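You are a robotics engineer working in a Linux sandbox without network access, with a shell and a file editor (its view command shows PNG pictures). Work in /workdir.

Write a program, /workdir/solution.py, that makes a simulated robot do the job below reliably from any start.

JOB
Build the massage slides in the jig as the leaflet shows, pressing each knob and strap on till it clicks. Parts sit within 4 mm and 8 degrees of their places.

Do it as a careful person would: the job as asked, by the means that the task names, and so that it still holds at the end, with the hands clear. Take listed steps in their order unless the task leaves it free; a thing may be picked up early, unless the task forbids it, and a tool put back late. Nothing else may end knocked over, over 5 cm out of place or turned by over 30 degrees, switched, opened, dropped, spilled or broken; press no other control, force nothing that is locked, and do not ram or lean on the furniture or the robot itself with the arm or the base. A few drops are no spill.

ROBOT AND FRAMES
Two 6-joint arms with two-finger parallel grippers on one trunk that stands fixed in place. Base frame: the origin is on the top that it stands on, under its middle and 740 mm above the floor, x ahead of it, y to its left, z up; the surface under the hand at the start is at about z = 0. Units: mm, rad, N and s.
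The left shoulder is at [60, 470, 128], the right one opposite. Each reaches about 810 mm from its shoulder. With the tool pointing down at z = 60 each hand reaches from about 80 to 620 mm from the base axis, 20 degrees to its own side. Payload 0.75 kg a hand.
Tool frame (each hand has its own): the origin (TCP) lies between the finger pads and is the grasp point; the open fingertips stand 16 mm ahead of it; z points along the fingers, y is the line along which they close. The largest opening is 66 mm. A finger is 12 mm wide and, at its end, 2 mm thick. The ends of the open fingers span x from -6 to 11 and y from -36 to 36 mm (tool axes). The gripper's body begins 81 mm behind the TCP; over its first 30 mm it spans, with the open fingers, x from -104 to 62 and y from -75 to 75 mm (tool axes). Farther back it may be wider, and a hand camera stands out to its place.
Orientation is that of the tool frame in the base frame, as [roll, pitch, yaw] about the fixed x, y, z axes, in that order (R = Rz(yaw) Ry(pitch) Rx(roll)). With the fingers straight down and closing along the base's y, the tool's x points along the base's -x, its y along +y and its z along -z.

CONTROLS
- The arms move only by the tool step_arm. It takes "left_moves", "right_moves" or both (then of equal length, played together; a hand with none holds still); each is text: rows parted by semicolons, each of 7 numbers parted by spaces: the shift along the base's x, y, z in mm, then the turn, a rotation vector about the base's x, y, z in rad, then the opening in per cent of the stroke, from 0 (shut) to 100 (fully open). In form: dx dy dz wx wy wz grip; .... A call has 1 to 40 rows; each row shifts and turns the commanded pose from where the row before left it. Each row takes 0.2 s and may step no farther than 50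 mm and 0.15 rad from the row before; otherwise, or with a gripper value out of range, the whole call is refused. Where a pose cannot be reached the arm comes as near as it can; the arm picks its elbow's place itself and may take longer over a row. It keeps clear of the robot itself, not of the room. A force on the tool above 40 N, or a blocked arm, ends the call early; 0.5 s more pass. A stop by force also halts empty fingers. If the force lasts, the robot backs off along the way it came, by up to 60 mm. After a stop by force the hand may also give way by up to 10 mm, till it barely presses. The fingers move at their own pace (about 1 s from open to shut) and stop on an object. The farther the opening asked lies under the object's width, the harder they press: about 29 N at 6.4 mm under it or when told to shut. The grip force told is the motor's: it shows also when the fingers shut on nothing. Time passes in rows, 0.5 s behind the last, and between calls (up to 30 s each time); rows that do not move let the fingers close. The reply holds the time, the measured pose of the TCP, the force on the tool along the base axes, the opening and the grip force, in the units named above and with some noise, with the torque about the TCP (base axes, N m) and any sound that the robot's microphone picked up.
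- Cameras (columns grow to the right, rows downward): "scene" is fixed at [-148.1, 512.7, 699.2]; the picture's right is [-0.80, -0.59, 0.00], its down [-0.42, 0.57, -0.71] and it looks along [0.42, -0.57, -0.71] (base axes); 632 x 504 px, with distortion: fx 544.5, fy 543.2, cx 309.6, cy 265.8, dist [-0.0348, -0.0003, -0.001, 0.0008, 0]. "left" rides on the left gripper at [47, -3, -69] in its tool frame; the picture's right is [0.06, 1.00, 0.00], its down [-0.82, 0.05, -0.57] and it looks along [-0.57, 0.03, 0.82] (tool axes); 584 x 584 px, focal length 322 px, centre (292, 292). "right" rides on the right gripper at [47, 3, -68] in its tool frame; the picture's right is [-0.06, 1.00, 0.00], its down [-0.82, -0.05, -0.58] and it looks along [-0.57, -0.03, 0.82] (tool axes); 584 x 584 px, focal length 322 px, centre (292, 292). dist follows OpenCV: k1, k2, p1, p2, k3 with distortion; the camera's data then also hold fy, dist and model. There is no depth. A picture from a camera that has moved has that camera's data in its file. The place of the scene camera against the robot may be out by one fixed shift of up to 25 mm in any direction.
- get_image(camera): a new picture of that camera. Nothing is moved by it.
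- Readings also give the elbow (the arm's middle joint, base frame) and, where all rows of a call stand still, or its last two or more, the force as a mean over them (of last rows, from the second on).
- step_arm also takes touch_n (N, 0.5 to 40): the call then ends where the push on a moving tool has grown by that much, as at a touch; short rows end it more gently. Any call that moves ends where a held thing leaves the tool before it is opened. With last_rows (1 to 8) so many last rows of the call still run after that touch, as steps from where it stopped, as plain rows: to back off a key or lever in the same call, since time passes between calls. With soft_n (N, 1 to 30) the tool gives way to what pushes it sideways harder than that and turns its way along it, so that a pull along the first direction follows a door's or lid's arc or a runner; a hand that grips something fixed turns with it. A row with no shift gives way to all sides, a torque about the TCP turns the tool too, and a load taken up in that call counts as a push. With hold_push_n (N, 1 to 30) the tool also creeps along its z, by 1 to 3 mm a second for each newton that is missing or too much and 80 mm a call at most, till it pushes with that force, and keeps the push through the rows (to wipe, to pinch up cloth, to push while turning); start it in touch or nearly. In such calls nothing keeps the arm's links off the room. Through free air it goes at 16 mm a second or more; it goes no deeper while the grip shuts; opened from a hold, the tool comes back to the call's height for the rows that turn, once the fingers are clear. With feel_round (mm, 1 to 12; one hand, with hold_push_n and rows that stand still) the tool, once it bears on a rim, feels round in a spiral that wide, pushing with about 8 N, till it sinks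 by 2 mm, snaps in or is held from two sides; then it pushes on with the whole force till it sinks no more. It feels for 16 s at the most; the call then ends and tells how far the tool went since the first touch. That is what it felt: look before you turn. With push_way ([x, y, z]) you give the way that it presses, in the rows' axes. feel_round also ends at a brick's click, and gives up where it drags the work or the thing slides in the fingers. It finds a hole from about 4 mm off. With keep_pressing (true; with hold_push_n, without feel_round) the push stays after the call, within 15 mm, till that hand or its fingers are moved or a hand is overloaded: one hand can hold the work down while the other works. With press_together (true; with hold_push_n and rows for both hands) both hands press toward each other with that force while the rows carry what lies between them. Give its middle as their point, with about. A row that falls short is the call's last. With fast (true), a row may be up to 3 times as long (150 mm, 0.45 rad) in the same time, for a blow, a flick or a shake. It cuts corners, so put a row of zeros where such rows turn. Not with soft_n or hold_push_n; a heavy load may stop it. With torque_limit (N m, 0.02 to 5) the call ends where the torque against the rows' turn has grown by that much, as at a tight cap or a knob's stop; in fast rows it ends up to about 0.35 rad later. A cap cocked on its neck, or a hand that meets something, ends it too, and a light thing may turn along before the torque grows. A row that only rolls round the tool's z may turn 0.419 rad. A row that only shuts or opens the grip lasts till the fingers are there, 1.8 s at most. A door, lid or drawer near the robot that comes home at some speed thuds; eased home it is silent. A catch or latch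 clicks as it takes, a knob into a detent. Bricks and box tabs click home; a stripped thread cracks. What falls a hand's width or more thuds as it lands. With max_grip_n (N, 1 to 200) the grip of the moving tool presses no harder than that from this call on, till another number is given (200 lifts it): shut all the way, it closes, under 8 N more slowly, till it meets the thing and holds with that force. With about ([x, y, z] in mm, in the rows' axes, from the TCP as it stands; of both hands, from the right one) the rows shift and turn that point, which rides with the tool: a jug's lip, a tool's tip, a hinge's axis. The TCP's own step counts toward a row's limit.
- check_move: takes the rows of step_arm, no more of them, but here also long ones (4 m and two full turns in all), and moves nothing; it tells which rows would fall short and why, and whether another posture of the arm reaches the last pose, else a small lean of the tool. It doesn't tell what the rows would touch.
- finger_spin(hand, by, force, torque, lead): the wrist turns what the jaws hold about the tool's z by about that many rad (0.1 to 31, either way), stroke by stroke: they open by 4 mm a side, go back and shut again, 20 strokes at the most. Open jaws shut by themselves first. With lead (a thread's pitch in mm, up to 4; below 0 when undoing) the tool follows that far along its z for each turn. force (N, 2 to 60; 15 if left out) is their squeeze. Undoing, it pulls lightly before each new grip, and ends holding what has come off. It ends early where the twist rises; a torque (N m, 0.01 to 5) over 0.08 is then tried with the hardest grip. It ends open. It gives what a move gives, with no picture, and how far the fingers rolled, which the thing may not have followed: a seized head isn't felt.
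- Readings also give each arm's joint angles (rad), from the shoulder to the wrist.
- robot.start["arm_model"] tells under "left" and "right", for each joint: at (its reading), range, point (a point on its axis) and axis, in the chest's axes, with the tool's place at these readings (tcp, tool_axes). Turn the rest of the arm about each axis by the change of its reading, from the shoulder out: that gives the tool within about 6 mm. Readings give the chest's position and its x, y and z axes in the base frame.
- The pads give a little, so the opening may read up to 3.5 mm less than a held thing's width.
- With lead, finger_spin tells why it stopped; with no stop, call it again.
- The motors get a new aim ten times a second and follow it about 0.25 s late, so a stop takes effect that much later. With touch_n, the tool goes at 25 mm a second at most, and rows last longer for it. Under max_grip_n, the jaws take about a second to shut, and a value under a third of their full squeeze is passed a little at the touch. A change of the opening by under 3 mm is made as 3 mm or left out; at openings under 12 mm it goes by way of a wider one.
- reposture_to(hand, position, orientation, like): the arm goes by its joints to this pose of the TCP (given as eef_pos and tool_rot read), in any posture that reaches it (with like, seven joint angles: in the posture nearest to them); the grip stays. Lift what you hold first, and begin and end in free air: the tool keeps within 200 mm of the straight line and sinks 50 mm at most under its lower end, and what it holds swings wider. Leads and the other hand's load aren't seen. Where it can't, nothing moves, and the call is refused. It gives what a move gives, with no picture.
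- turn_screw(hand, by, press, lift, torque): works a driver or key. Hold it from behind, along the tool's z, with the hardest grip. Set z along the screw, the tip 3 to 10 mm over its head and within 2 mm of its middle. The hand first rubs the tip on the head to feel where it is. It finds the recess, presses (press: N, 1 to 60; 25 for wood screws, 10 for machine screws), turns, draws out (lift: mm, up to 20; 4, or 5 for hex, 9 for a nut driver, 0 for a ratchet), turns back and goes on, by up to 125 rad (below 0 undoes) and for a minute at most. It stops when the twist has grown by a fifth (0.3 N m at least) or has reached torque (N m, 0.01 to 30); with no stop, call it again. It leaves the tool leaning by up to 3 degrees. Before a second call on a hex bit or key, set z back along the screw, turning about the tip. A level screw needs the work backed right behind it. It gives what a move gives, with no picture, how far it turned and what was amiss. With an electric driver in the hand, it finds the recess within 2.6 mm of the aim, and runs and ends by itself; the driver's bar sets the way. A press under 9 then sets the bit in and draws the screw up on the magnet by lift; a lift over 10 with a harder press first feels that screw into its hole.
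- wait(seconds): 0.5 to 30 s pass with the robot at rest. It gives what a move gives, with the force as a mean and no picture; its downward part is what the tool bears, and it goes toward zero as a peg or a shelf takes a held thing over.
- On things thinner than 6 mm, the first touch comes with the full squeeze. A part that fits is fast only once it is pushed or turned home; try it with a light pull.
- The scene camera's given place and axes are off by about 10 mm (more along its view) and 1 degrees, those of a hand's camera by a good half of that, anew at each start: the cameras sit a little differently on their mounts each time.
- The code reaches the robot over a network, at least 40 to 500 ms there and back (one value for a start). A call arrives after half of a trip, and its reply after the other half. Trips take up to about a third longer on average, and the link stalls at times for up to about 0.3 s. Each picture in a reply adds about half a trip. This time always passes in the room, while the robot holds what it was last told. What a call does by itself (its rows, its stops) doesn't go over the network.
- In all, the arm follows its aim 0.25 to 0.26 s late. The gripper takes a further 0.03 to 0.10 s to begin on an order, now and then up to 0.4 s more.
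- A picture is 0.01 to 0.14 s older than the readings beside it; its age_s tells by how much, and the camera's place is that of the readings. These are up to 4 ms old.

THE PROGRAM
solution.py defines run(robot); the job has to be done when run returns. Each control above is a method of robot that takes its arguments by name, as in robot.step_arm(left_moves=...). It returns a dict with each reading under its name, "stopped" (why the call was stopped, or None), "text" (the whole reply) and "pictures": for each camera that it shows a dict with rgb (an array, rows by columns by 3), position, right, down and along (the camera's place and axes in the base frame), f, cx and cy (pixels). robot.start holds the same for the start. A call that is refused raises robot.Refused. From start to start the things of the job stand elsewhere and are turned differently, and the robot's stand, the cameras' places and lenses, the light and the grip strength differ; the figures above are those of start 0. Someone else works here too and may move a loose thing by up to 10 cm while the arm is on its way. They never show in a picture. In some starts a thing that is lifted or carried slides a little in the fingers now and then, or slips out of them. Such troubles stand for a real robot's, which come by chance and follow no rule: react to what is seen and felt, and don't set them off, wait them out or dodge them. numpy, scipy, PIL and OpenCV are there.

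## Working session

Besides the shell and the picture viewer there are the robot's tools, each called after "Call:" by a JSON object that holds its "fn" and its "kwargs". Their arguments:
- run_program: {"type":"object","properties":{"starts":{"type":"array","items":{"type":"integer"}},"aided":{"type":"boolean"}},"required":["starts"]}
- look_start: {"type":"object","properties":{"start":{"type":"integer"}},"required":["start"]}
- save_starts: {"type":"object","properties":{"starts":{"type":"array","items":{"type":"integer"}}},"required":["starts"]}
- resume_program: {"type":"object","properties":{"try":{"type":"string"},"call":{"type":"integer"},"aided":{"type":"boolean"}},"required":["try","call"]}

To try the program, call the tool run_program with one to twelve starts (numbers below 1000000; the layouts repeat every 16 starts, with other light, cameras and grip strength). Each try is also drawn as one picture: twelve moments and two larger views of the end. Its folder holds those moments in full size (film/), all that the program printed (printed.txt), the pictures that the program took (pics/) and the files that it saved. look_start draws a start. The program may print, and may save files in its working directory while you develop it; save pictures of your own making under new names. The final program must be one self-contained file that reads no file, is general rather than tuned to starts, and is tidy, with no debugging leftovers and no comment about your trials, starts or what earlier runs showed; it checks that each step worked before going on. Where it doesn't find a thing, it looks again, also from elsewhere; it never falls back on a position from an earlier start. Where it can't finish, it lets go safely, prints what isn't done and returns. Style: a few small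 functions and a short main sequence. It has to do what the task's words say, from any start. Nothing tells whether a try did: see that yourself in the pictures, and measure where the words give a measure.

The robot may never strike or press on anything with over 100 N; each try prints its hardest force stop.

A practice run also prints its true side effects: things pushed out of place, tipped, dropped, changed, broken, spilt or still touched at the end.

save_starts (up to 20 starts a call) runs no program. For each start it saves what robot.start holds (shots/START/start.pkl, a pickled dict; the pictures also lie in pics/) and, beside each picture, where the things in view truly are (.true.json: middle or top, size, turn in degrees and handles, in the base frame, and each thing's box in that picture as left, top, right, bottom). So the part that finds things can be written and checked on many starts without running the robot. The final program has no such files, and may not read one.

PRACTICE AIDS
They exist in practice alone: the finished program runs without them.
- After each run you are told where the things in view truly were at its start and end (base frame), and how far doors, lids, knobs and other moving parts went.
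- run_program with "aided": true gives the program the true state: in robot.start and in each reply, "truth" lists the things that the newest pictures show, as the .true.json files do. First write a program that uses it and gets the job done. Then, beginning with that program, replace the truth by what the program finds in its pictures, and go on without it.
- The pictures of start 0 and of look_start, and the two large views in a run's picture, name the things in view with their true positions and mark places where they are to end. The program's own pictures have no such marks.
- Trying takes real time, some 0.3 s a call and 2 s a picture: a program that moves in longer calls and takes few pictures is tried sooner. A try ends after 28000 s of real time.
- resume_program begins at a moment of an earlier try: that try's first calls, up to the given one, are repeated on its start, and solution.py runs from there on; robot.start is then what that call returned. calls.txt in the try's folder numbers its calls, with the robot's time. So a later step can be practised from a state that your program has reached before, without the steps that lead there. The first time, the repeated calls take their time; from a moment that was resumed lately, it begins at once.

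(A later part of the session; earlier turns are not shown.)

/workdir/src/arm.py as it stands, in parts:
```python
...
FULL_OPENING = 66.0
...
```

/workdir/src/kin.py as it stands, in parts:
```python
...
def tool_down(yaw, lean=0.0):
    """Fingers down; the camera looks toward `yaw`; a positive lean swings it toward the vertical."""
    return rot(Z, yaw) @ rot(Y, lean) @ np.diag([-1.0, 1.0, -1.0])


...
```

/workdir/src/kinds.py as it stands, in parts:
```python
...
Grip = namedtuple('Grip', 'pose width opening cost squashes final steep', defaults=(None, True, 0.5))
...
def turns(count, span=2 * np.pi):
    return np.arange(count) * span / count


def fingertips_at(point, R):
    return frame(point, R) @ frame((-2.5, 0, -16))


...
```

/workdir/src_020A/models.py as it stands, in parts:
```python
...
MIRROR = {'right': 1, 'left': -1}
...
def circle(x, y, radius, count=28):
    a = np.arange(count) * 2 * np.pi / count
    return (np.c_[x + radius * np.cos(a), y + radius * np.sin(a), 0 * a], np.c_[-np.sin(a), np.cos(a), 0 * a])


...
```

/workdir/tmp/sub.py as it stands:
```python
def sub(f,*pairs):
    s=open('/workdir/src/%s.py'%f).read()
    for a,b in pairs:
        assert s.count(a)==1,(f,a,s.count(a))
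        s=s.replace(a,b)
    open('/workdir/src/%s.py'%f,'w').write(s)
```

```bash
cd /workdir/src; cat plan.py world.py
```

```text
# ---------------------------------------------------------------- keeping clear of things

def box(T, low, high):
    return inv(T @ frame(np.add(low, high) / 2)), np.subtract(high, low) / 2


TABLE = box(frame(), (-900, -1500, -100), (1500, 1500, 0))
ROBOT = [box(frame(), (-55, -55, 0), (55, 55, 900))] + [
    box(frame(SHOULDER[side] * (1, 1, 0), rot(Z, a)), (-103, -43, 0), (103, 43, 140))
    for side in SHOULDER for a in np.radians([0, 45, 90, 135])]


def hand_balls(opening):
    """The hand as balls: x, y, z in the tool frame, and radius."""
    y = opening / 2
    half = [(3, y + 2, 13, 3), (3, y + 6, 0, 8), (0, y + 12, -20, 14), (0, y + 20, -50, 22), (0, 55, -100, 25),
            (40, 30, -100, 22), (-84, 12, -105, 25)]
    return np.array(half + [(x, -y, z, r) for x, y, z, r in half] +
                    [(50, 0, -80, 14), (-45, 0, -100, 25), (-60, 0, -145, 40), (0, 0, -150, 45), (0, 0, -205, 48)])


def distance(pts, boxes):
    """Signed distance from points to the nearest box."""
    nearest = np.inf
    for B, half in boxes:
        d = abs(apply(B, pts)) - half
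        nearest = np.minimum(nearest, norm(np.maximum(d, 0)) + np.minimum(d.max(-1), 0))
    return nearest


def clearance(T, balls, boxes):
    return (distance(apply(T, balls[:, :3]), boxes) - balls[:, 3]).min(-1)


def route(arm, goal, balls, boxes):
    """The shortest way of the joints to a pose that keeps well clear, rising and drawing in as far as needed."""
    def drawn_back(T):
        inward = (SHOULDER[arm.side] - T[:3, 3]) * (1, 1, 0)
        reach = norm(inward)
        return [frame(inward / reach * min(d, max(0, reach - 260)) + (0, 0, min(up, max(0, 330 - T[2, 3])))) @ T
                for d, up in ((0, 0), (0, 40), (20, 90), (80, 30), (90, 140), (180, 230))]

    def cost(path):
        T = arm.true_pose(path)
        steps = norm(np.diff(T[:, :3, 3], axis=0, prepend=here[None, :3, 3])) + 5
        tight = np.maximum(0, 22 - clearance(T, balls, boxes + ROBOT)) / 5
        return (steps * (1 + tight ** 2 + 3000 * np.maximum(0, -arm.slack(T)))).sum()

    here = arm.pose
    return min((np.vstack([arm.line(here, a), arm.arc(a, b), arm.line(b, goal)])
                for a, b in product(drawn_back(here), drawn_back(goal))), key=cost)


def viewpoints(arm, point, distances, boxes):
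    """The poses that the arm can take from which its camera sees a point well, and how far each leans."""
    yaw, lean, away = np.array(list(product(np.radians(np.arange(-180, 180, 15)), np.radians(np.arange(-50, 21, 10)),
                                            distances))).T
    T = frame(point, tool_down(yaw, lean)) @ frame(-arm.mount[:3, 3] - away[:, None] * (-0.27, 0, 0.96))
    good = (arm.slack(T) > 0.06) & (clearance(T, hand_balls(FULL_OPENING), boxes + ROBOT) > 35)
    return T[good], abs(lean[good])


# ---------------------------------------------------------------- choosing arm, grip and way

BACK = frame((0, 0, -50))
Hop = namedtuple('Hop', 'arm grip local target last cost')


def grip_costs(arm, kind, poses, boxes):
    """For each pose of a part and each grip: the cost of the best of the grip's symmetric forms, and which that is."""
    T = poses[:, None, None] @ kind.symmetries @ np.array([grip.pose for grip in kind.grips])[:, None]
    q = arm.joints(T)
    slack = np.min([arm.slack(P) for P in (T, T @ BACK, raised(T, 45))], 0)
    cost = np.where(slack > 0, 0.2 * abs(q[..., 5]) + 0.5 * abs(q[..., 3]) + 10 * np.maximum(0, 0.15 - slack), np.inf)
    for i, grip in enumerate(kind.grips):
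        cost[:, i][T[:, i, :, 2, 2] > -grip.steep] = np.inf
        reached = np.isfinite(cost[:, i])
        tools = np.stack([T[:, i][reached], T[:, i][reached] @ BACK])
        room, own = (clearance(tools, hand_balls(grip.opening), b).min(0) for b in (boxes, ROBOT))
        tight = np.maximum(0, 2 - room) + np.maximum(0, 10 - own) / 4
        cost[:, i][reached] += np.where((room > -2) & (own > -30), grip.cost + tight, np.inf)
    return cost.min(2), cost.argmin(2)


def first_hop(arms, kind, start, goal, stops, boxes, failed):
    """The first move on the cheapest way of a part from start to goal, on which it may be set down at `stops`."""
    poses = np.array([start, goal, *stops])
    cost, form = (np.hstack(x) for x in zip(*(grip_costs(arm, kind, poses, boxes) for arm in arms)))
    cost += [sum(hop.arm is arm and hop.grip is grip for hop in failed) / 2 for arm in arms for grip in kind.grips]
    cost[2:] += np.maximum(0, 70 - clearance(poses[2:], np.array(kind.balls, float), boxes[1:] + ROBOT))[:, None] / 80
    to_go = np.where([grip.final for _ in arms for grip in kind.grips], cost[1], np.inf)
    target = np.ones(len(to_go), int)
    for _ in range(4 if len(stops) else 0):
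        by_stop = cost[2:] + (cost[2:] + to_go).min(1, keepdims=True) + 5
        target = np.where(by_stop.min(0) < to_go, by_stop.argmin(0) + 2, target)
        to_go = np.minimum(to_go, by_stop.min(0))
    best = (cost[0] + to_go).argmin()
    LOG('  plan', kind.name, len(stops), 'cost', cost[0, best], to_go[best], 'grip', divmod(best, len(kind.grips)), 'to', target[best], poses[target[best]][:3, 3], np.degrees(yaw_of(poses[target[best]])))
    if np.isfinite(cost[0, best] + to_go[best]):
        arm, grip = arms[best // len(kind.grips)], kind.grips[best % len(kind.grips)]
        here, there = kind.symmetries[form[[0, target[best]], best]]
        return Hop(arm, grip, here @ grip.pose, poses[target[best]] @ there @ inv(here), target[best] == 1,
                   cost[0, best] + to_go[best])


# ---------------------------------------------------------------- the bench

SURVEY = [(170, 690, 0), (300, 660, 0), (260, 420, 0), (400, 480, -0.2), (400, 200, -0.2), (300, 170, 0), (170, 200, 0)]
UPRIGHT_YAWS = np.radians(np.arange(-130, -49, 4))
WORK_AREA = np.array([(25, -690), (720, 560)])      # x in the base frame, y counted from the jig


class Thing:
    """Something on the table: where it was last seen, and where it was put in its place (its home), if it was."""

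    def __init__(self, kind, pose):
        self.kind, self.pose, self.home = kind, pose, None

    @property
    def at(self):
        return apply(self.pose, np.mean(self.kind.bounds, 0))

    @property
    def box(self):
        return box(self.pose, *self.kind.bounds)

    @property
    def shape(self):
        return self.kind.solid, self.pose


class Bench:
    """The two arms and all that is known about the table."""

    def __init__(self, robot):
        self.arms = [Arm(robot, side) for side in SHOULDER]
        self.jig = self.working = None
        self.things, self.shots, self.misses = [], [], []
        self.dice = np.random.default_rng(0)

    def all(self, *kinds):
        return [t for t in self.things if any(t.kind is kind for kind in kinds)]

    def obstacles(self, but=None):
        return [TABLE] + [t.box for t in self.things if t is not but]

    def backdrop(self, kind):
        """The shapes against which a part's outline does not show."""
        if kind is not STRAP:
            return []
        return ([(rim, self.jig.pose) for rim in RIMS] + [(ARM_FOOT, frame(p * (1, 1, 0))) for p in SHOULDER.values()]
                + [(slot, sole.pose) for slot, sole in product(SLOTS, self.all(*SOLES.values()))]
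                + [t.shape for t in self.all(STRAP) if t.home is not None])

    def in_work_area(self, pts):
        p = pts[..., :2] - (0, self.jig.at[1])
        return ((p > WORK_AREA[0]) & (p < WORK_AREA[1])).all(-1)

    def level_at(self, point, but=None):
        """The height of whatever a small part would lie on there."""
        under = [t.pose[2, 3] for t in self.all(JIG, TRAY, *SOLES.values())
                 if t is not but and (abs(apply(inv(t.pose), point)[:2]) < t.kind.bounds[1][:2]).all()]
        return round(max(under, default=0))

    def go(self, arm, goal, within=6.0, load=None):
        """Take one arm to a pose, with the other one out of its way. `load` is the part that it holds."""
        if self.working not in (None, arm):
            self.park(self.working)
        self.working = arm
        if arm.adrift:
            arm.take_aim()
        balls = hand_balls(max(arm.opening, arm.grip))
        if load:
            carried = np.array(load.kind.balls, float)
            carried[:, :3] = apply(inv(arm.pose) @ load.pose, carried[:, :3])
            balls = np.vstack([balls, carried])
        arm.run(route(arm, goal, balls, self.obstacles(load)), within)

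    def park(self, arm):
        self.go(arm, frame((280, -MIRROR[arm.side] * 620, 320), tool_down(0)), 20)
        self.working = None

    def leave(self):
        """Set down whatever is still held, right where it is, and take the hand away."""
        arm = self.working
        if arm and arm.grip == 0:
            arm.send(arm.line(arm.pose, raised(arm.pose, 18 - arm.pose[2, 3])), touch_n=6)
            arm.set_grip(FULL_OPENING)
        if arm:
            persist(self.park, arm, arm)

    def look_from(self, arm, T):
        arm.grip = FULL_OPENING
        with suppress(Trouble):
            self.go(arm, T, 12)
        return arm.look()

    def look_at(self, point):
        """A picture of a place, from one of the easier viewpoints."""
        choices = []
        for arm in self.arms:
            views, lean = viewpoints(arm, point, (240, 300), self.obstacles())
            cost = 3 * lean + abs(arm.joints(views)) @ (0, 0, 0, 1, 0, 0.4) + 0.6 * (arm is not self.working)
            choices += zip(cost + self.dice.random(len(cost)), [arm] * len(cost), views)
        if choices:
            return self.look_from(*min(choices, key=lambda c: c[0])[1:])

    def collect(self, kind, sights):
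        """Add the parts of a kind that are new in some pictures. `sights` holds (picture, place, spread)."""
        fits = []
        for shot, near, spread in sights:
            levels = {self.level_at(near + (x, y, 0)) for x, y in product(np.linspace(-spread, spread, 9), repeat=2)}
            anywhere = kind.cell < 4 and spread < 200
            view = shot.without([t.shape for t in self.all(kind, LEAFLET)] + self.backdrop(kind))
            for level in levels if anywhere else [0]:
                fits += [f for f in spot(view, kind, near, spread, level)
                         if not anywhere or self.level_at(Thing(kind, f.pose).at) == level]
        for found in sorted(fits, key=lambda f: -f.count * f.share ** 3):
            new = Thing(kind, found.pose)
            taken = ROBOT + [t.box for t in self.all(kind)]
            doubts = sum(k is kind and norm(place - new.at) < 15 for k, place in self.misses)
            if len(self.all(kind)) < kind.count and self.in_work_area(new.at) and distance(new.at, taken) > 5 and doubts < 2:
                self.things.append(new)
                LOG('  found', kind.name, new.at, found.share, found.count, 'truth', near_truth(new))

    def hunt(self, kinds, hints):
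        """Look at the hinted places, then at ever farther ones, until no part of those kinds is missing."""
        grid = [np.array((x, y + self.jig.at[1], 0)) for x in (100, 250, 400, 550) for y in range(-600, 501, 180)]
        grid.sort(key=lambda p: norm(p - hints).min())
        for count in (4, len(grid), len(grid)):
            for point in [*hints, *hints, *grid[:count]]:
                missing = [kind for kind in kinds if len(self.all(kind)) < kind.count]
                if not missing:
                    return
                LOG('  hunt', [k.name for k in missing], point)
                shot = self.look_at(point)
                KEEP(shot, 'hunt', missing[0], frame(point))
                for kind in missing if shot else []:
                    self.collect(kind, [(shot, point, 170)])
            self.misses = []
        raise Trouble('a %s was not found' % missing[0].name)

    def lose(self, thing):
        self.things.remove(thing)
        self.misses.append((thing.kind, thing.at))

    def survey(self, height):
        """Look over the whole table with each hand's camera, and find the jig."""
        self.park(self.arms[1])
        self.shots = []
        for arm in self.arms:
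            shots = [self.look_from(arm, frame((x, -MIRROR[arm.side] * y, height), tool_down(0, lean))) for x, y, lean in SURVEY]
            arm.learn_camera(shots)
            self.shots += shots
        self.find_jig()

    def recalibrate(self):
        self.jig.pose = calibrate(self.arms, self.jig.pose)
        for shot in self.shots:
            shot.develop()

    def find_jig(self):
        fits = [f for shot in self.shots for f in spot_jig(shot, (330, 0), 520)]
        if not fits:
            raise Trouble('the jig was not found')
        self.jig = Thing(JIG, max(fits, key=lambda f: f.count).pose)
        self.things = [self.jig]
        for found in fits:
            if norm(found.pose[:3, 3] - self.jig.at) < 150:
                note(found.shot, JIG, found.pose)
        for shot, kind in product(self.shots, SOLES.values()):
            for found in spot(shot, kind, *sight_of(shot)[1:]):
                note(shot, kind, found.pose, SOLE_HEIGHT)
        self.recalibrate()

    def find_leaflet(self):
        shots = [s for s in self.shots if np.isnan([seen.level for seen in s.arm.sightings]).any()]
        score, T = search(shots, LEAFLET_PROBES, apply(self.jig.pose, (0, 220, 0)), 170, UPRIGHT_YAWS, 5)[0]
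        best = max((fit(s, T, leaflet_marks, [15, 15, 3, 0.01, 0.01, 0.06], (10, 8, 5, 3, 2)) for s in shots),
                   key=lambda f: f.count * f.share)
        self.things.append(Thing(LEAFLET, (best.pose if agrees(best, LEAFLET) else T) @ LEAFLET_FACE))

    def calibrate_on(self, arm, thing, count):
        """Look at the jig or a sole from postures that differ as much as they can."""
        views, lean = viewpoints(arm, thing.at, (240, 320, 420), self.obstacles())
        q = arm.joints(views)
        easy = (abs(q[:, 5]) < 2.0) & (abs(q[:, 3]) < 0.7) & (views[:, 2, 3] < 330)
        views, q, lean = views[easy], q[easy], lean[easy]
        taken, picks = [s.q for s in arm.sightings] or [arm.q], []
        for _ in range(min(count, len(views))):
            picks.append((norm((q[:, None] - taken) * (2, 2, 2, 1.5, 1, 0.6)).min(1) - lean).argmax())
            taken.append(q[picks[-1]])
        for i in sorted(picks, key=lambda i: q[i, 5]):
            shot = self.look_from(arm, views[i])
            self.shots.append(shot)
            for found in spot_jig(shot, thing.at, 100) if thing is self.jig else spot(shot, thing.kind, thing.at, 140):
                note(shot, thing.kind, found.pose, np.nan if thing is self.jig else SOLE_HEIGHT)
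        self.recalibrate()
        LOG('calibrated', arm.side, thing.kind.name, len(picks), len(arm.sightings), self.jig.pose[:2, 3], np.degrees(arm.errors[:6]), arm.errors[6:9], np.degrees(arm.errors[9:]))

    def take_stock(self, kinds):
        """Find the large parts anew, in the pictures so far and, if need be, in more."""
        self.things = self.all(JIG, LEAFLET)
        for kind in kinds:
            self.collect(kind, [sight_of(shot) for shot in self.shots])
        self.hunt(kinds, apply(self.jig.pose, [(400, 0, 0), (-400, 0, 0)]))

    def get_to_know(self):
        persist(self.survey, 330, 290, 310)
        self.find_leaflet()
        self.take_stock(SOLES.values())
        for arm in self.arms[::-1]:
            self.calibrate_on(arm, self.jig, 5)
            self.calibrate_on(arm, min(self.all(*SOLES.values()), key=lambda t: norm(t.at - SHOULDER[arm.side])), 3)
        self.take_stock([*SOLES.values(), TRAY, STRAP])
        self.hunt(KNOBS.values(), np.array([t.at for t in self.all(TRAY)]))

    def free_stops(self, thing):
        """Poses in which a part could be laid down on the bare table, no farther from upright than it is now."""
        kind, boxes = thing.kind, self.obstacles(thing)[1:] + ROBOT
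        spots = np.array([[(x, y + self.jig.at[1], 0)] for x in range(70, 480, 40) for y in range(-520, 441, 40)])
        poses = np.concatenate([frame(spots, rot(Z, turns(min(12, len(rest.yaws))))).reshape(-1, 4, 4) @ pose
                                for rest in kind.rests for pose in rest.poses if pose[2, 2] > thing.pose[2, 2] - 0.5])
        balls = np.array(kind.balls, float)
        poses = poses[self.in_work_area(apply(poses, balls[:, :3]) - (25, 0, 0)).all(1)]
        poses = poses[clearance(poses, balls, boxes) > 22]
        return self.dice.permutation(poses)[:700]

    def plan(self, thing, goal, failed):
        """The next move of a part: straight to its goal where that is easy, else by way of the best stops."""
        task, boxes = (self.arms, thing.kind, thing.pose, goal), self.obstacles(thing)
        hop = first_hop(*task, [], boxes, failed)
        if not hop or hop.cost > 5:
            hop = first_hop(*task, self.free_stops(thing), boxes, failed)
        if not hop:
            raise Trouble('no way was found for a %s' % thing.kind.name)
        return hop


def sight_of(shot):
    """A picture with the place that it shows best, and how far round it."""
    return shot, shot.on_plane(shot.centre * (1, 0.65), 0), int(shot.pose[2, 3])


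def spot_jig(shot, near, spread):
    score, T = search([shot], JIG_PROBES, near, spread, UPRIGHT_YAWS, JIG.cell)[0]
    found = score > 0.2 and fit(shot, raised(T, JIG_HEIGHT), jig_marks, [15] * 3 + [0.06] * 3, (10, 10, 6, 4, 3, 2))
    return [found] if found and found.share > 0.7 else []
```

```bash
cd /workdir/src; cat work.py dbg.py dev.py cfg.py; cat ../b.sh ../build.sh
```

```text
# ---------------------------------------------------------------- handling a part

PADS = frame((2.5, 0, 11))
SHIFTS = [frame(p) for p in ((0, 0, 0), (5, 0, 0), (-5, 0, 0), (0, 0, 5))]
AIMS = [(0.5, 0), (1.3, 0), (0.5, 1), (0.5, -1), (-0.3, 0)]     # toward the shoulder (a push drags the hand out), and aside
PIVOTS = [PADS @ frame(R=rot(Y, a)) @ inv(PADS) for a in np.arange(-7, 8) * 0.07]


class Errand:
    """One arm takes a part and brings it to its place, or to a stop on the way there."""

    def __init__(self, bench, thing, hop):
        self.bench, self.thing, self.hop = bench, thing, hop
        self.arm, self.kind, self.origin = hop.arm, thing.kind, thing.pose
        self.held, self.measured = None, False      # the part's pose in the tool frame, and whether a picture gave it

    def others(self, but=None, above=0.0):
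        """The shapes of the parts that may hide it in a picture: those that reach above a height."""
        return [t.shape for t in self.bench.all(STRAP, *KNOBS.values(), *SOLES.values()) if t is not but and t.at[2] > above]

    def find_lying(self, shot, shift):
        """Bring the part's pose up to date. Gives the shift and turn from where it was thought to be."""
        shot = shot.without(self.others(self.thing, self.thing.at[2] - 12) + self.bench.backdrop(self.kind))
        found = refit(shot, self.kind, self.thing.pose, shift)
        if not agrees(found, self.kind) or len(self.kind.rests[0].poses) > 1:
            level = self.bench.level_at(self.thing.at, self.thing)
            found = max([found, *spot(shot, self.kind, self.thing.at, 15, level)[:1]], key=likelihood)
        LOG('  lying', self.kind.name, found.share, found.count, gap(self.thing.pose, found.pose), 'truth', near_truth(Thing(self.kind, found.pose)))
        KEEP(shot, 'lying', self.kind, found.pose)
        if found.share < min(0.65, self.kind.least) or found.count < 25:
            self.bench.lose(self.thing)
            raise Trouble('the %s is not where it was' % self.kind.name)
        change, self.thing.pose = gap(self.thing.pose, found.pose), found.pose
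        return change

    def find_held(self):
        """Take a picture, and measure in it how the part sits in the fingers, in which it may have slid."""
        def marks(s, T):
            return [(pts * scale[:3], tangents * scale[:3], *look) for pts, tangents, *look in kind.marks(s, T * scale)]

        def after(slide, rise, reaches):
            found = fit(view, shot.tool @ slide @ self.held, marks, (3, 1.5, rise, sway, sway, sway), reaches, shot.tool[:3, :3])
            inside = kind.solid.mask(view, found.pose * scale) * view.free > 0
            fill = likely[inside].sum() / (inside.sum() + 1)
            return found.share * min(1, fill / 0.9) ** 3 * min(1, found.count / 22), found.pose

        shot, kind, grip, scale = self.arm.look(), self.kind, self.hop.grip, np.ones(4)
        if not self.holds():
            raise Trouble('the %s has slipped out of the fingers' % kind.name)
        if grip.squashes is not None and shot.opening < 0.85 * grip.width:
            scale[grip.squashes] = max(0.47, shot.opening / grip.width)
        view, sway = shot.without(self.bench.backdrop(kind)), kind.sway if grip.final else 0.1
        likely = (view.tone('tan') > 0) == kind.name.endswith('sole')
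        merit, pose = after(frame(), 0.03, (4, 3, 2)) if self.measured else after(frame(), 2.5, (16, 12, 8, 5, 3, 2))
        if merit < 0.68 or not grip.final:
            slides = [shift @ pivot for shift, pivot in product(SHIFTS, PIVOTS if sway > 1e-3 else [frame()])]
            other = max((after(slide, 2.5, (20, 16, 12, 8, 5, 3, 2)) for slide in slides), key=lambda f: f[0])
            LOG('  slid?', merit, other[0])
            merit, pose = other if other[0] > merit + 0.1 else (merit, pose)
        LOG('  held', merit, gap(self.held, inv(shot.tool) @ pose), (inv(shot.tool) @ pose)[:3, 3], 'open', self.arm.opening)
        KEEP(view, 'held', kind, pose, squash=(grip.squashes, grip.width))
        if merit > (0.55 if grip.final else 0.8):
            self.held, self.measured = inv(shot.tool) @ pose, True
        elif grip.final:
            raise Trouble('the %s does not sit well in the fingers' % kind.name)
        self.thing.pose = shot.tool @ self.held
        return shot

    def holds(self):
        return self.arm.grip == 0 and self.arm.opening > 0.3 * self.hop.grip.width

    def take(self):
        arm, thing, local = self.arm, self.thing, self.hop.local
        arm.grip = self.hop.grip.opening
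        self.bench.go(arm, thing.pose @ local @ BACK, 3)
        change = self.find_lying(arm.look(), 8)
        if norm(change[:3]) > 15 or norm(change[3:]) > 0.2:
            raise Trouble('the %s has been moved' % self.kind.name)
        arm.move(thing.pose @ local @ frame((0, 0, -22)), 2)
        arm.move(thing.pose @ local, 1.2)
        self.origin, self.held = thing.pose, inv(arm.pose) @ thing.pose
        arm.set_grip(0)
        LOG('  gripped', arm.opening, arm.force, gap(thing.pose @ local, arm.pose))
        if not self.holds():
            raise Trouble('the fingers shut beside the %s' % self.kind.name)
        arm.move(raised(arm.pose, 40), 6)
        self.find_held()

    def carry_over(self, pose, height):
        self.thing.pose = self.arm.pose @ self.held
        self.bench.go(self.arm, raised(pose, height) @ inv(self.held), 2.5, self.thing)

    def height_over(self, pose):
        return (self.arm.pose @ self.held)[2, 3] - pose[2, 3]

    def lower(self, pose, heights):
        """Go down in short steps, each of which makes up for the error of the one before, until the part bears."""
        for height in heights:
            q = self.arm.steer(raised(pose, height) @ inv(self.held), self.held[:3, 3])
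            if not self.arm.follow([q], height > self.kind.entry):
                raise Trouble('the %s was stopped on its way down' % self.kind.name)
            LOG('   down', height, (self.arm.pose @ self.held)[:3, 3] - pose[:3, 3], self.arm.force)
            if self.height_over(pose) > height + 3 and self.arm.force[2] > 7:
                return

    def release(self):
        """Open the fingers and draw back."""
        self.thing.pose = self.arm.pose @ self.held
        self.arm.relax()
        self.arm.set_grip(self.hop.grip.opening)
        with suppress(Trouble):
            self.arm.move(self.arm.pose @ BACK, 8)

    def set_down(self, pose):
        self.carry_over(pose, 35)
        self.find_held()
        self.lower(pose, (20, 14, 10, 6, 3, 0, -3))
        self.release()
        self.find_lying(self.arm.look(), 8)

    def find_base(self, shot, base):
        """Bring the pose of the jig or of a sole in it up to date."""
        def near(T):
            return fit(shot, T, base.kind.marks, [3] * 3 + [0.015] * 3, (12, 8, 5, 3, 2))

        shot = shot.without(self.others(base, base.at[2]))
        found = near(base.pose)
        if found.share < 0.85 and base is not self.bench.jig:
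            starts = [frame((x, y, 0)) @ base.home for x, y in product((-4, 0, 4), repeat=2)]
            found = max([found, *map(near, starts)], key=lambda f: f.share * f.count)
        LOG('  base', found.share, found.count, gap(base.pose, found.pose))
        KEEP(shot, 'base', base.kind, found.pose)
        if agrees(found, base.kind):
            base.pose = found.pose
        elif base is not self.bench.jig:
            raise Trouble('the %s is not seen under the %s' % (base.kind.name, self.kind.name))

    def put_in_place(self, base, seat):
        form = inv(base.pose @ seat) @ self.hop.target
        seat = seat @ min(self.kind.symmetries, key=lambda S: norm(gap(form, S)[3:]))
        self.carry_over(base.pose @ seat, self.kind.hovers[0])
        self.find_base(self.find_held(), base)
        if base is self.bench.jig:
            self.lay_in(base, seat)
        else:
            self.press_on(base, seat)
        self.thing.home = self.thing.pose

    def align(self, base, seat):
        """Hover just over the part's place and measure both in one picture. Gives the part's goal."""
        self.arm.move(raised(base.pose @ seat, self.kind.hovers[1]) @ inv(self.held), 1.5)
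        self.find_base(self.find_held(), base)
        return base.pose @ seat

    def lay_in(self, jig, seat):
        """Lower a sole into its pocket, and see that it lies flat in it."""
        goal = self.align(jig, seat)
        self.lower(goal, (10, 7.5, 4, 0, -3))
        self.release()
        shot, self.thing.pose = self.arm.look(), goal
        self.find_lying(shot, 4)
        seen = fit(shot.without(self.others()), jig.pose, jig_marks, [3] * 3 + [0.015] * 3, (8, 5, 3, 2))
        off = gap(seen.pose @ seat, self.thing.pose)
        LOG('  seated', seen.share, seen.count, off)
        if norm(off[:2]) > 3.2 or off[2] > 2.5 or norm(off[3:]) > 0.035:
            raise Trouble('the %s does not lie flat in its pocket' % self.kind.name)

    def press(self, goal):
        """Lower the part and push it on. False if it only stands on a rim."""
        arm, entry = self.arm, self.kind.entry
        self.lower(goal, (entry + 2.5, entry + 0.5, *np.arange(entry - 2, -1.5, -2.5)))
        for _ in range(10):
            entered = arm.clicked or self.height_over(goal) < entry - 2.5
            if arm.clicked or arm.force[2] > (27 if entered else 10):
                break
            arm.push(6)
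            LOG('   push', (arm.pose @ self.held)[:3, 3] - goal[:3, 3], arm.force)
        return entered

    def press_on(self, sole, seat):
        """Press a knob or strap on till it clicks: at a few aims in turn, and last by feeling for the way in."""
        arm, arm.heard = self.arm, ''
        for inward, aside in AIMS:
            goal = self.align(sole, seat)
            if self.press(frame(rot(Z, arm.q[0]) @ (-inward, aside, 0)) @ goal):
                break
            LOG('   rim', inward, aside)
        for force in (19, 28):
            if not arm.clicked:
                arm.send([], hold=5, hold_push_n=force, feel_round=3, push_way=[0, 0, -1])
                LOG('   felt', force, (arm.pose @ self.held)[:3, 3] - goal[:3, 3], arm.force)
        if not arm.clicked:
            raise Trouble('the %s did not click' % self.kind.name)
        self.release()
        self.thing.pose = goal
        if not arm.clicked:
            self.bench.lose(self.thing)
            raise Trouble('the %s came off again' % self.kind.name)

    def give_up(self, rise):
        """After trouble: lay a part that is still held back where it came from; else open and draw back."""
        if self.arm.grip == 0:
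            self.arm.set_grip(0)
            if not self.holds():
                self.release()
                return self.bench.lose(self.thing)
            if self.arm.adrift:
                self.arm.take_aim()
            self.arm.move(raised(self.arm.pose, rise), 8)
            self.carry_over(self.origin, 35)
            self.lower(self.origin, (20, 15, 10, 6, 3, 0))
            self.release()


# ---------------------------------------------------------------- the job

MOST_MOVES = 16
Step = namedtuple('Step', 'kind base seat')
STEPS = ([Step(kind, JIG, frame((POCKET_X * MIRROR[foot], 0, SOLE_HEIGHT))) for foot, kind in SOLES.items()]
         + [Step(KNOBS[colour], SOLES[foot], frame((x * MIRROR[foot], y, 0)))
            for colour, foot in product(KNOBS, SOLES) for x, y, c in PEGS if c == colour]
         + [Step(STRAP, sole, frame((0, SLOT_Y, 0))) for sole in SOLES.values()])


def choose(bench, steps):
    """The loose part to use for the first step, so that those for the later ones have short ways, too."""
    kind = steps[0].kind
    if len(bench.all(kind)) < kind.count:
        bench.hunt([kind], np.array([place * (1, 1, 0) for k, place in bench.misses if k is kind][-1:]))
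    loose = [t for t in bench.all(kind) if t.home is None]
    goals = [bench.all(step.base)[0].pose @ step.seat for step in steps if step.kind is kind]
    return loose[optimize.linear_sum_assignment([[norm(t.at - T[:3, 3]) ** 2 for t in loose] for T in goals])[1][0]]


def install(bench, steps):
    """Do the first of these steps, in as many moves and attempts as that takes."""
    base, seat, failed = bench.all(steps[0].base)[0], steps[0].seat, []
    for _ in range(MOST_MOVES):
        thing = choose(bench, steps)
        STATE(bench, len(STEPS) - len(steps))
        errand = Errand(bench, thing, bench.plan(thing, base.pose @ seat, failed))
        try:
            errand.take()
            if errand.hop.last:
                return errand.put_in_place(base, seat)
            errand.set_down(errand.hop.target)
        except Trouble as why:
            print('Trying again: %s.' % why)
            LOG('TROUBLE', why)
            failed.append(errand.hop)
            persist(errand.give_up, 20, 40, 10)
    raise Trouble('a %s could not be put in its place' % steps[0].kind.name)


def run(robot):
    bench, steps = Bench(robot), list(STEPS)
    try:
        bench.get_to_know()
        while steps:
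            install(bench, steps)
            del steps[0]
        print('Both slides are built.')
    except (Trouble, robot.Refused) as why:
        print('Stopped: %s. Not in place: %s.' % (why, ', '.join(step.kind.name for step in steps)))
    with suppress(Trouble, robot.Refused):
        bench.leave()


import pickle as _pk, time as _tm, traceback as _tb
np.set_printoptions(suppress=True, linewidth=220, precision=2)
class Logged:
    """dev only: records every call"""
    me = None
    def __init__(self, robot):
        self._r = robot; self.start = robot.start; self.Refused = robot.Refused; self.n = 0; self.truth = robot.start.get('truth'); Logged.me = self; self.last = robot.start
    def __getattr__(self, name):
        def call(**k):
            r = getattr(self._r, name)(**k); self.n += 1
            if r.get('truth'): self.truth = r['truth']
            if name != 'get_image': self.last = r
            lines = [l[:200] for l in r['text'].split('\n') if l and 'joints allow' not in l and not l.startswith(('left_', 'right_', 'chest', 'clock', 'stops so far'))]
            if name == 'get_image': lines = [l for l in lines if 'heard' in l]
            if lines: LOG('   said:', lines)
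            return r
        return call
_log = open('log.txt', 'w'); _t0 = _tm.time(); _kept = open('kept.pkl', 'wb')
def LOG(*a):
    print('[%d %ds]' % (Logged.me.n, _tm.time() - _t0), *[round(float(x), 2) if isinstance(x, (float, np.floating)) else x for x in a], file=_log, flush=True)
def dump(name, x):
    with open(name, 'wb') as f: _pk.dump(x, f)
def KEEP(shot, tag, kind, pose, **k):
    if shot is None: return
    a = shot.arm
    _pk.dump(dict(jpg=cv2.imencode('.jpg', shot.raw, [1, 97])[1], white=a.white.copy(), q=shot.q.copy(), side=a.side, mount=a.mount.copy(), opening=shot.opening, truth=a.robot.truth, n=a.robot.n, errors=a.errors.copy(), tag=tag, kind=kind.name, pose=pose, free=cv2.imencode('.png', shot.free)[1], **k), _kept); _kept.flush()
def near_truth(thing):
    c = [(np.array(t['centre']) - thing.at, t['tilt']) for t in (Logged.me.truth or []) if thing.kind.name.split()[0] in t['name'] and norm(np.array(t['centre']) - thing.at) < 60]
    return min(c, key=lambda x: norm(x[0])) if c else None
_states = open('states.pkl', 'wb')
def STATE(bench, job):
    _pk.dump(dict(n=Logged.me.n, job=job, arms=[{k: v for k, v in vars(a).items() if k not in ('robot', 'sightings', 'reply')} for a in bench.arms],
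                  things=[(t.kind.name, t.pose, t.home) for t in bench.things], working=bench.working and bench.working.side), _states); _states.flush()
def restored(robot):
    import base64, zlib
    d = _pk.loads(zlib.decompress(base64.b64decode(SAVED)))
    kinds = {k.name: k for k in [*SOLES.values(), *KNOBS.values(), STRAP, JIG, TRAY, LEAFLET]}
    init, Arm.__init__ = Arm.__init__, lambda *a: None
    bench = Bench(robot); Arm.__init__ = init
    for a, v in zip(bench.arms, d['arms']):
        vars(a).update(v); a.robot = robot; a.sightings = []
        a.reply = robot.start; a.adrift = v.get('adrift', False)
    for name, pose, placed in d['things']:
        bench.things.append(Thing(kinds[name], pose)); bench.things[-1].home = placed if not isinstance(placed, bool) else pose if placed else None
    bench.jig = bench.all(JIG)[0]; bench.working = {a.side: a for a in bench.arms}.get(d['working'])
    robot.n += d['n']
    return bench, d['job']
_joints = open('joints.pkl', 'wb')
def JOINTS(arm, reply, aims, rows, options):
    _pk.dump(dict(n=Logged.me.n, side=arm.side, before=arm.q.copy(), aims=np.array(aims), aim=arm.aim.copy(), q=inverse(arm.side, pose_in(reply, arm.side)), rows=rows, force=np.array(reply[arm.side + '_contact_force']), moment=reply[arm.side + '_moment'], opening=reply[arm.side + '_grip_width'], opt=bool(options), sag=arm.sag.copy(), grip=arm.grip), _joints); _joints.flush()


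def run(robot):
    robot = Logged(robot)
    try:
        if SAVED:
            bench, first = restored(robot)
        else:
            bench, first = Bench(robot), 0
            bench.get_to_know()
        for i in range(first, len(STEPS)):
            if i not in SKIP:
                install(bench, STEPS[i:])
                LOG('DONE', i, STEPS[i].kind.name)
        LOG('ALL DONE'); print('all done')
    except Exception as e:
        LOG(_tb.format_exc()); print(repr(e))
    bench.leave()
SKIP = ()
SAVED = None
#!/bin/bash
cd /workdir; ./build.sh kin vis models arm kinds calib plan world work dbg cfg dev
#!/bin/bash
# usage: build.sh part1 part2 ...
cd /workdir; for p in "$@"; do cat src/$p.py; done > solution.py; python3 -c "import ast;ast.parse(open('/workdir/solution.py').read())"
```

```bash
cd /workdir/tmp; cat sub.py; cat t2.py; cat sim.py; cat ev10.py; cat lib.py | head -80; cat sum.py
```

```text
def sub(f,*pairs):
    s=open('/workdir/src/%s.py'%f).read()
    for a,b in pairs:
        assert s.count(a)==1,(f,a,s.count(a))
        s=s.replace(a,b)
    open('/workdir/src/%s.py'%f,'w').write(s)
from sim import *
b=bench_of('023_start44'); t=b.all(SOLES['right'])[0]; arm=b.arms[1]
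print(t.pose[:3,3],np.degrees(yaw_of(t.pose)))
for y in (-42,-25):
  for way in (1,-1):
    for lean in (0.6,0.45,0.25,0,-0.25,-0.5,-0.7):
        T=t.pose@fingertips_at((0.5,y,-12+5*abs(lean)),tool_down(way*np.pi/2,lean))
        P=np.array([T,T@BACK,raised(T,45)])
        print(y,way,lean,'own',clearance(P,hand_balls(66),ROBOT).round(),'slack',arm.slack(P).round(2),'room',clearance(P,hand_balls(66),b.obstacles(t)).round()[:2])
from lib import *
K={**KINDS,'leaflet':LEAFLET}
def bench_of(run):
    D=states(run)[0]
    b=Bench.__new__(Bench); b.dice=np.random.default_rng(0); b.arms=[]; b.misses=[]
    for v in D['arms']: a=Arm.__new__(Arm); vars(a).update(v); b.arms.append(a)
    b.things=[Thing(K[t[0]],t[1]) for t in D['things']]; b.jig=b.all(JIG)[0]
    return b
RUNS=['018_start0','018_start5']+['020_start%d'%n for n in (13,17,18,19,20,22,23,24,26,27,28,30)]
if __name__=='__main__':
  for run in sys.argv[1:] or RUNS:
    b=bench_of(run); out=[]; t0=time.time()
    for i,st in enumerate(STEPS):
        t=choose(b,STEPS[i:]); goal=b.all(st.base)[0].pose@st.seat; o=[]
        for _ in range(6):
            h=b.plan(t,goal,[])
            if not h: o.append('NONE'); break
            g=[g is h.grip for g in st.kind.grips].index(True)
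            own=min(clearance(P@h.local,hand_balls(h.grip.opening),ROBOT) for P in (t.pose,h.target))
            o.append('%s%d'%(h.arm.side[0],g)+('' if h.last else '@%d,%d,%d'%tuple(h.target[:3,3]))+('!%d'%own if own<10 else '')); t.pose=h.target
            if h.last: break
        t.pose=t.home=goal
        if i<2 or i>17 or len(o)>1 or o[0][1]!='0': out.append('%d:'%i+'>'.join(o))
    print(run,'yj %d'%b.jig.at[1],' '.join(out),'%ds'%(time.time()-t0),flush=True)
from ev9 import *
R=[]
for n in sys.argv[1:]:
    for s in kept('020_start'+n,lambda d:d['tag']=='lying' and 'knob' in d['kind']):
        sc,F=hyp(s.masked,s.kind,s.T[:3,3],round(s.T[2,3]),15)
        L=[likelihood(f) for f in F]; R.append((round(float(max(L[1:])-L[0]),2),n,s.n,s.kind.name,round(sc,2),' '.join('%.2f/%d'%(f.share,f.count) for f in F)))
for r in sorted(R,reverse=True)[:6]: print(r)
print(len(R),'lowest share',sorted((r[5],r[1:4]) for r in R)[:5])
import sys,pickle,json,glob,time
def LOG(*a): pass
def KEEP(*a,**k): pass
def JOINTS(*a): pass
def near_truth(t): return None
for _p in ('kin','vis','models','arm','kinds','calib','plan','world','work'): exec(open('/workdir/src/%s.py'%_p).read())
np.set_printoptions(suppress=True,linewidth=200,precision=2)
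def loadpic(path):
    p=json.load(open(path.replace('.png','.json'))); p['rgb']=cv2.imread(path)[...,::-1].copy(); return p
def save(name,rgb): cv2.imwrite('/workdir/tmp/'+name,np.clip(rgb,0,255).astype(np.uint8)[...,::-1])
def tile(ims,n):
    h=max(i.shape[0] for i in ims); w=max(i.shape[1] for i in ims)
    ims=[np.pad(i,((0,h-i.shape[0]),(0,w-i.shape[1]),(0,0))) for i in ims]
    ims+= [np.zeros_like(ims[0])]*(-len(ims)%n)
    return np.vstack([np.hstack(ims[i:i+n]) for i in range(0,len(ims),n)])
def fake_arm(d):
    a=Arm.__new__(Arm); a.side=d['side']; a.errors=d['errors'].copy(); a.mount=d['mount']; a.white=d['white']; a.opening=d['opening']; a.sag=np.zeros(6); a.sightings=[]; return a
def unpack(d,arm=None):
    a=arm or fake_arm(d); a.opening=d['opening']
    s=Shot(dict(rgb=d['rgb'],f=322.1,cx=292.,cy=292.),a,d['q']); s.truth=d['truth']; s.n=d['n']; s.side=d['side']; s.d=d
    return s
def survey(n):
    D=pickle.load(open('/workdir/runs/%s_start%d/shots.pkl'%('008' if n<4 else '009',n),'rb'))
    arms={d['side']:fake_arm(d) for d in D}
    return [unpack(d,arms[d['side']]) for d in D],arms
def mosaic(shots,xr=(-50,800),yr=(-900,900),s=0.8,z=5):
    xs=np.arange(xr[1],xr[0],-1/s); ys=np.arange(yr[1],yr[0],-1/s)
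    Y,X=np.meshgrid(ys,xs); P=np.stack([X,Y,0*X+z],-1)
    out=np.zeros(X.shape+(3,)); best=np.full(X.shape,1e9)
    for sh in shots:
        uv=sh.pixels(np.eye(4),P); ok=sh.at(sh.free,uv,cv2.BORDER_CONSTANT)>0
        d=np.linalg.norm(P-sh.pose[:3,3],axis=-1); ok&=(d<best)&(apply(inv(sh.pose),P)[...,2]>10)
        out[ok]=sh.at(sh.rgb,uv)[ok]; best[ok]=d[ok]
    return out.clip(0,255)
def draw(shot,T,marks,im=None,c=(0,255,0),k=1):
    im=cv2.resize(shot.rgb.clip(0,255).astype(np.uint8),None,fx=k,fy=k,interpolation=cv2.INTER_CUBIC) if im is None else im
    for m in marks(shot,T):
        if len(m[0]):
            for u in (shot.pixels(T,m[0])+.5)*k-.5: cv2.circle(im,tuple((u*4).round().astype(int).tolist()),2,c,-1,cv2.LINE_AA,2)
    return im
def crop(im,uv,r):
    u,v=int(uv[0]),int(uv[1]); im=np.pad(im,((r,r),(r,r),(0,0))); u=min(max(u,0),im.shape[1]-2*r); v=min(max(v,0),im.shape[0]-2*r); return im[v:v+2*r,u:u+2*r]
def calibrated(n,verbose=False):
    S,arms=survey(n); best=(0,None); F=[]
    for i,s in enumerate(S):
        sc,T=search([s],JIG_PROBES,(330,0),520,np.radians(np.arange(-120,-59,5)),5)[0]
        if sc>.2:
            f=fit(s,raised(T,10),jig_marks,[15,15,15,.06,.06,.06],(10,10,6,4,3,2)); F.append(f); best=max(best,(sc,i,f.pose))
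    for f in F:
        if norm(f.pose[:2,3]-best[2][:2,3])<150: note(f)
    jig=calibrate(arms.values(),best[2])
    for s in S: s.develop()
    return S,arms,jig
def load(run,name='shots.pkl'):
    D=pickle.load(open(glob.glob('/workdir/runs/%s/'%run)[0]+name,'rb')); return [unpack(d) for d in D]
KINDS={k.name:k for k in [*SOLES.values(),*KNOBS.values(),STRAP,JIG,TRAY]}
def kept(run,test=lambda d:True):
    f=open(glob.glob('/workdir/runs/%s/'%run)[0]+'kept.pkl','rb'); out=[]
    while True:
        try: d=pickle.load(f)
        except Exception: return out
        if test(d):
            d['rgb']=cv2.imdecode(d['jpg'],1); s=unpack(d); s.kind=KINDS[d['kind']]; s.T=d['pose']; s.tag=d['tag']; s.masked=copy(s); s.masked.free=cv2.imdecode(d['free'],0); out.append(s)

def marks_of(s):
    if s.d.get('squash') is None or s.d['squash'][0] is None: return s.kind.marks
    sc=np.ones(4); k=s.d['opening']/s.d['squash'][1]; sc[s.d['squash'][0]]=max(.47,k) if k<.85 else 1
    return lambda shot,T: [(p*sc[:3],t*sc[:3],*l) for p,t,*l in s.kind.marks(shot,T*sc)]
def draw_found(s,T,marks,k=1):
    im=cv2.resize(s.rgb.clip(0,255).astype(np.uint8),None,fx=k,fy=k,interpolation=cv2.INTER_CUBIC)
    for m in marks(s.masked,T):
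        if not len(m[0]): continue
        pts,goal,n,ok=find_marks(s.masked,T,*m,2)
        if not len(pts): continue
        uv=s.pixels(T,pts); z=apply(inv(s.pose)@T,pts)[:,2]; good=ok&(abs(((goal-uv)*n).sum(1))<np.maximum(1.2,.7*s.f/z))
        for u,g in zip((uv+.5)*k-.5,good): cv2.circle(im,tuple((u*4).round().astype(int).tolist()),4,(0,255,0) if g else (255,0,255),-1,cv2.LINE_AA,2)
    return im
def states(run):
    f=open(glob.glob('/workdir/runs/%s/'%run)[0]+'states.pkl','rb'); D=[]
    while True:
import sys,glob,re
for d in sorted(glob.glob('/workdir/runs/%s_*'%sys.argv[1]),key=lambda p:int(p.split('start')[-1])):
    L=open(d+'/log.txt').read().split('\n'); job=0; ev=[]
    for l in L:
        m=re.match(r'\[(\d+) (\d+)s\]\s*(.*)',l)
        if not m: continue
        n,t,x=m.groups()
        if x.startswith('DONE'): job=int(x.split()[1])+1
        elif x.startswith('TROUBLE'): ev.append('%s/j%d %s'%(n,job,x[12:].replace(' does not sit well in the fingers',' SIT').replace(' is not where it was',' GONE')))
        elif x.startswith('rim'): ev.append('%s rim'%n)
        elif x.startswith('felt'): ev.append('%s/j%d felt'%(n,job))
        elif x.startswith('still clicked False'): ev.append('%s/j%d UNCLICKED'%(n,job))
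        elif x.startswith('said'):
            for w in ('pop','thud','out of reach','force on','blocked','left the','crack'):
                if w in x: ev.append('%s/j%d <%s>'%(n,job,w))
    print(d.split('/')[-1],'jobs',job,'calls',n,t+'s','|',' | '.join(ev)[:int(sys.argv[2]) if len(sys.argv)>2 else 700])
```

```bash
cd /workdir/tmp; python3 sum.py 023
```

```text
023_start32 jobs 20 calls 799 1152s | 109/j1 left sole GONE | 766/j19 strap GONE
023_start34 jobs 20 calls 783 1104s | 754 rim | 763 rim
023_start35 jobs 20 calls 737 1108s | 162/j3 fingers shut beside the red knob | 240 rim | 697/j19 strap GONE
023_start37 jobs 20 calls 666 1037s | 428/j14 white knob GONE
023_start38 jobs 7 calls 1218 1556s | 321/j7 <left the> | 321/j7 right arm was stopped | 339/j7 <left the> | 339/j7 right arm was stopped | 369 rim | 373 rim | 379 rim | 383 rim | 387 rim | 388/j7 felt | 390/j7 felt | 390/j7 red knob did not click | 427 rim | 435 rim | 442 rim | 450 rim | 456 rim | 457/j7 felt | 459/j7 felt | 459/j7 red knob did not click | 493 rim | 499 rim | 505 rim | 512 rim | 516 rim | 517/j7 felt | 519/j7 felt | 519/j7 red knob did not click | 551 rim | 558 rim | 566 rim | 572 rim | 580 rim | 581/j7 felt | 583/j7 felt | 583/j7 red knob did not click | 611 rim | 615 rim | 621 rim | 627 rim | 633 rim | 634/j7 felt | 636/j7 felt | 636/j7 red knob did not click | 667 rim | 677 rim | 686 rim | 693 rim | 702 rim 
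023_start39 jobs 20 calls 754 1077s | 192/j4 red knob GONE | 650 rim
023_start41 jobs 20 calls 702 1040s | 
023_start42 jobs 20 calls 717 1178s | 
023_start44 jobs 0 calls 161 595s | 87/j0 <out of reach> | 88/j0 right arm was stopped | 92/j0 <out of reach> | 93/j0 right arm was stopped | 97/j0 <out of reach> | 98/j0 right arm was stopped | 102/j0 <out of reach> | 103/j0 right arm was stopped | 107/j0 <out of reach> | 108/j0 right arm was stopped | 112/j0 <out of reach> | 113/j0 right arm was stopped | 116/j0 <out of reach> | 117/j0 right arm was stopped | 121/j0 <out of reach> | 122/j0 right arm was stopped | 126/j0 <out of reach> | 127/j0 right arm was stopped | 134/j0 <out of reach> | 134/j0 right arm was stopped | 137/j0 <out of reach> | 138/j0 right arm was stopped | 142/j0 <out of reach> | 143/j0 right arm was stopped | 147/j0 <out of reach> | 148/j0 right arm was s
023_start45 jobs 20 calls 759 1112s | 606/j18 strap GONE
023_start46 jobs 20 calls 741 1041s | 210 rim
023_start47 jobs 20 calls 752 1075s | 111/j1 left sole GONE | 136/j1 left sole does not lie flat in its pocket | 658 rim | 665 rim | 675 rim
```

```bash
cd /workdir/tmp; cat > e8.py <<'EOF'
from sub import sub
sub('kinds',
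("hole, around = circle(0, 0, 3.2, 60)","hole, around = circle(0, 0, 2.8, 80)"),
("turns(36, np.pi))], 5, 0.5, 0.01,","turns(36, np.pi))], 5, 0.5, 1e-4,"),
("(0, 0, 3.5 + 5 * abs(lean))","(0, 0, 3.2 + 5 * abs(lean))"),
("""for way in (1, -1) for lean in (0, -0.25, -0.5)]
""","""for way in (1, -1) for lean in (0, -0.25, -0.5)]
    grips += [Grip(fingertips_at((0.7 * MIRROR[foot], -30, -14 + 5 * abs(lean)), tool_down(way * np.pi / 2, lean)),
                   60, FULL_OPENING, 1 + 3 * abs(lean), X, False) for way in (1, -1) for lean in (-0.65, -0.35, 0.3, 0.55)]
"""))
sub('plan',
("np.maximum(0, 10 - own) / 4","np.maximum(0, 15 - own) / 2"),
("(own > -30)","(own > -12)"),
("for hop in failed) / 2 for","for hop in failed) ** 2 / 2 for"))
EOF
python3 e8.py; python3 sim.py 023_start44 018_start0 018_start5 020_start13 020_start17 020_start18 020_start19 020_start20 020_start22 020_start23 020_start24 020_start26 020_start27 020_start28 020_start30 023_start41 023_start47
```

```text
023_start44 yj -201 0:r9@230,-721,22>r0 1:l3@150,118,22>r0 7:l0@150,-1,0>r0 12:r1 13:r1 14:r1 17:r1 18:r39@481,-740,25>r46@110,-681,13>r0 19:l46@150,78,13>r0 11s
018_start0 yj -104 0:r3 1:l0 6:l0@150,55,0>r0 7:l0@150,55,0>r0 12:l1 13:l1 17:l1 18:r36@330,-573,25>r48@470,-624,13>r0 19:l39@328,335,25>l52@110,-264,13>r0 13s
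018_start5 yj -294 0:r3 1:r1 18:r51@470,-774,13>r0 19:l55@361,164,25>r50@110,-734,13>r0 9s
020_start13 yj -198 0:r0 1:l3@110,201,22>r1 18:r46@230,-598,13>r0 19:l51@110,-118,13>r0 6s
020_start17 yj -52 0:r0 1:l0 7:l1 18:r46@310,-492,13>r0 19:l9@368,387,25>l52@470,227,13>l0 8s
020_start18 yj -147 0:r0 1:l0@150,252,22>l2 7:l0@150,12,0>r0 12:r1 13:r1 14:r1 16:r1 17:l0@150,12,0>r0 18:r46@150,-667,13>r0 19:l45@110,-107,13>r0 9s
020_start19 yj -101 0:r3 1:l0 5:l4@190,258,0>l0 7:l0@110,-101,0>r0 13:r1 14:r4@350,-621,0>r0 16:l1 17:l1 18:r33@481,-520,25>r46@270,-541,13>r0 19:l52@110,-261,13>r0 14s
020_start20 yj -101 0:r0 1:l0 7:l0@110,-101,0>r0 12:l1 13:r1 17:l1 18:r47@310,-621,13>r0 19:l9@99,237,25>r46@310,-541,13>r0 9s
020_start22 yj -201 0:r0 1:l0@190,118,22>r0 18:r39@481,-700,25>r46@110,-721,13>r0 19:l52@110,-161,13>r0 9s
020_start23 yj -97 0:r0 1:l0 6:l1 7:l0@150,62,0>r0 13:l1 17:l1 18:r50@230,-617,13>r0 19:l30@110,244,25>r50@310,-497,13>r0 9s
020_start24 yj -95 0:r0 1:l0 6:l1 7:l0@150,-95,0>r0 13:r1 17:l1 18:r47@470,-535,13>r0 19:l50@270,344,13>l1 6s
020_start26 yj -109 0:r3 1:l0 6:r1 7:l0@150,90,0>r0 12:l1 13:l1 16:l1 17:l1 18:r50@310,-549,13>r0 19:l48@110,-149,13>r0 7s
020_start27 yj -99 0:r0 1:l0 6:l1 7:l0@150,60,0>r0 12:l1 13:l1 17:l1 18:r3@250,-608,25>r52@470,-539,13>r0 19:l51@110,100,13>r1 9s
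020_start28 yj -201 0:r9@230,-721,22>r0 1:l3@150,118,22>r0 7:l0@150,-1,0>r0 13:r1 14:r1 17:r1 18:r39@481,-740,25>r46@110,-681,13>r0 19:l46@150,78,13>r0 11s
020_start30 yj -301 0:r0 1:l0@230,98,22>r0 8:r4@310,-741,0>r0 14:r1!8 18:r42@259,-721,25>r48@470,-741,13>r0 19:l59@401,158,25>r46@110,-741,13>r0 14s
023_start41 yj -1 0:r0 1:l0 18:r46@270,-521,13>r0 19:l46@270,438,13>l0 5s
023_start47 yj -4 0:r3 1:l0 18:r50@310,-404,13>r0 19:l47@470,435,13>l0 5s
```

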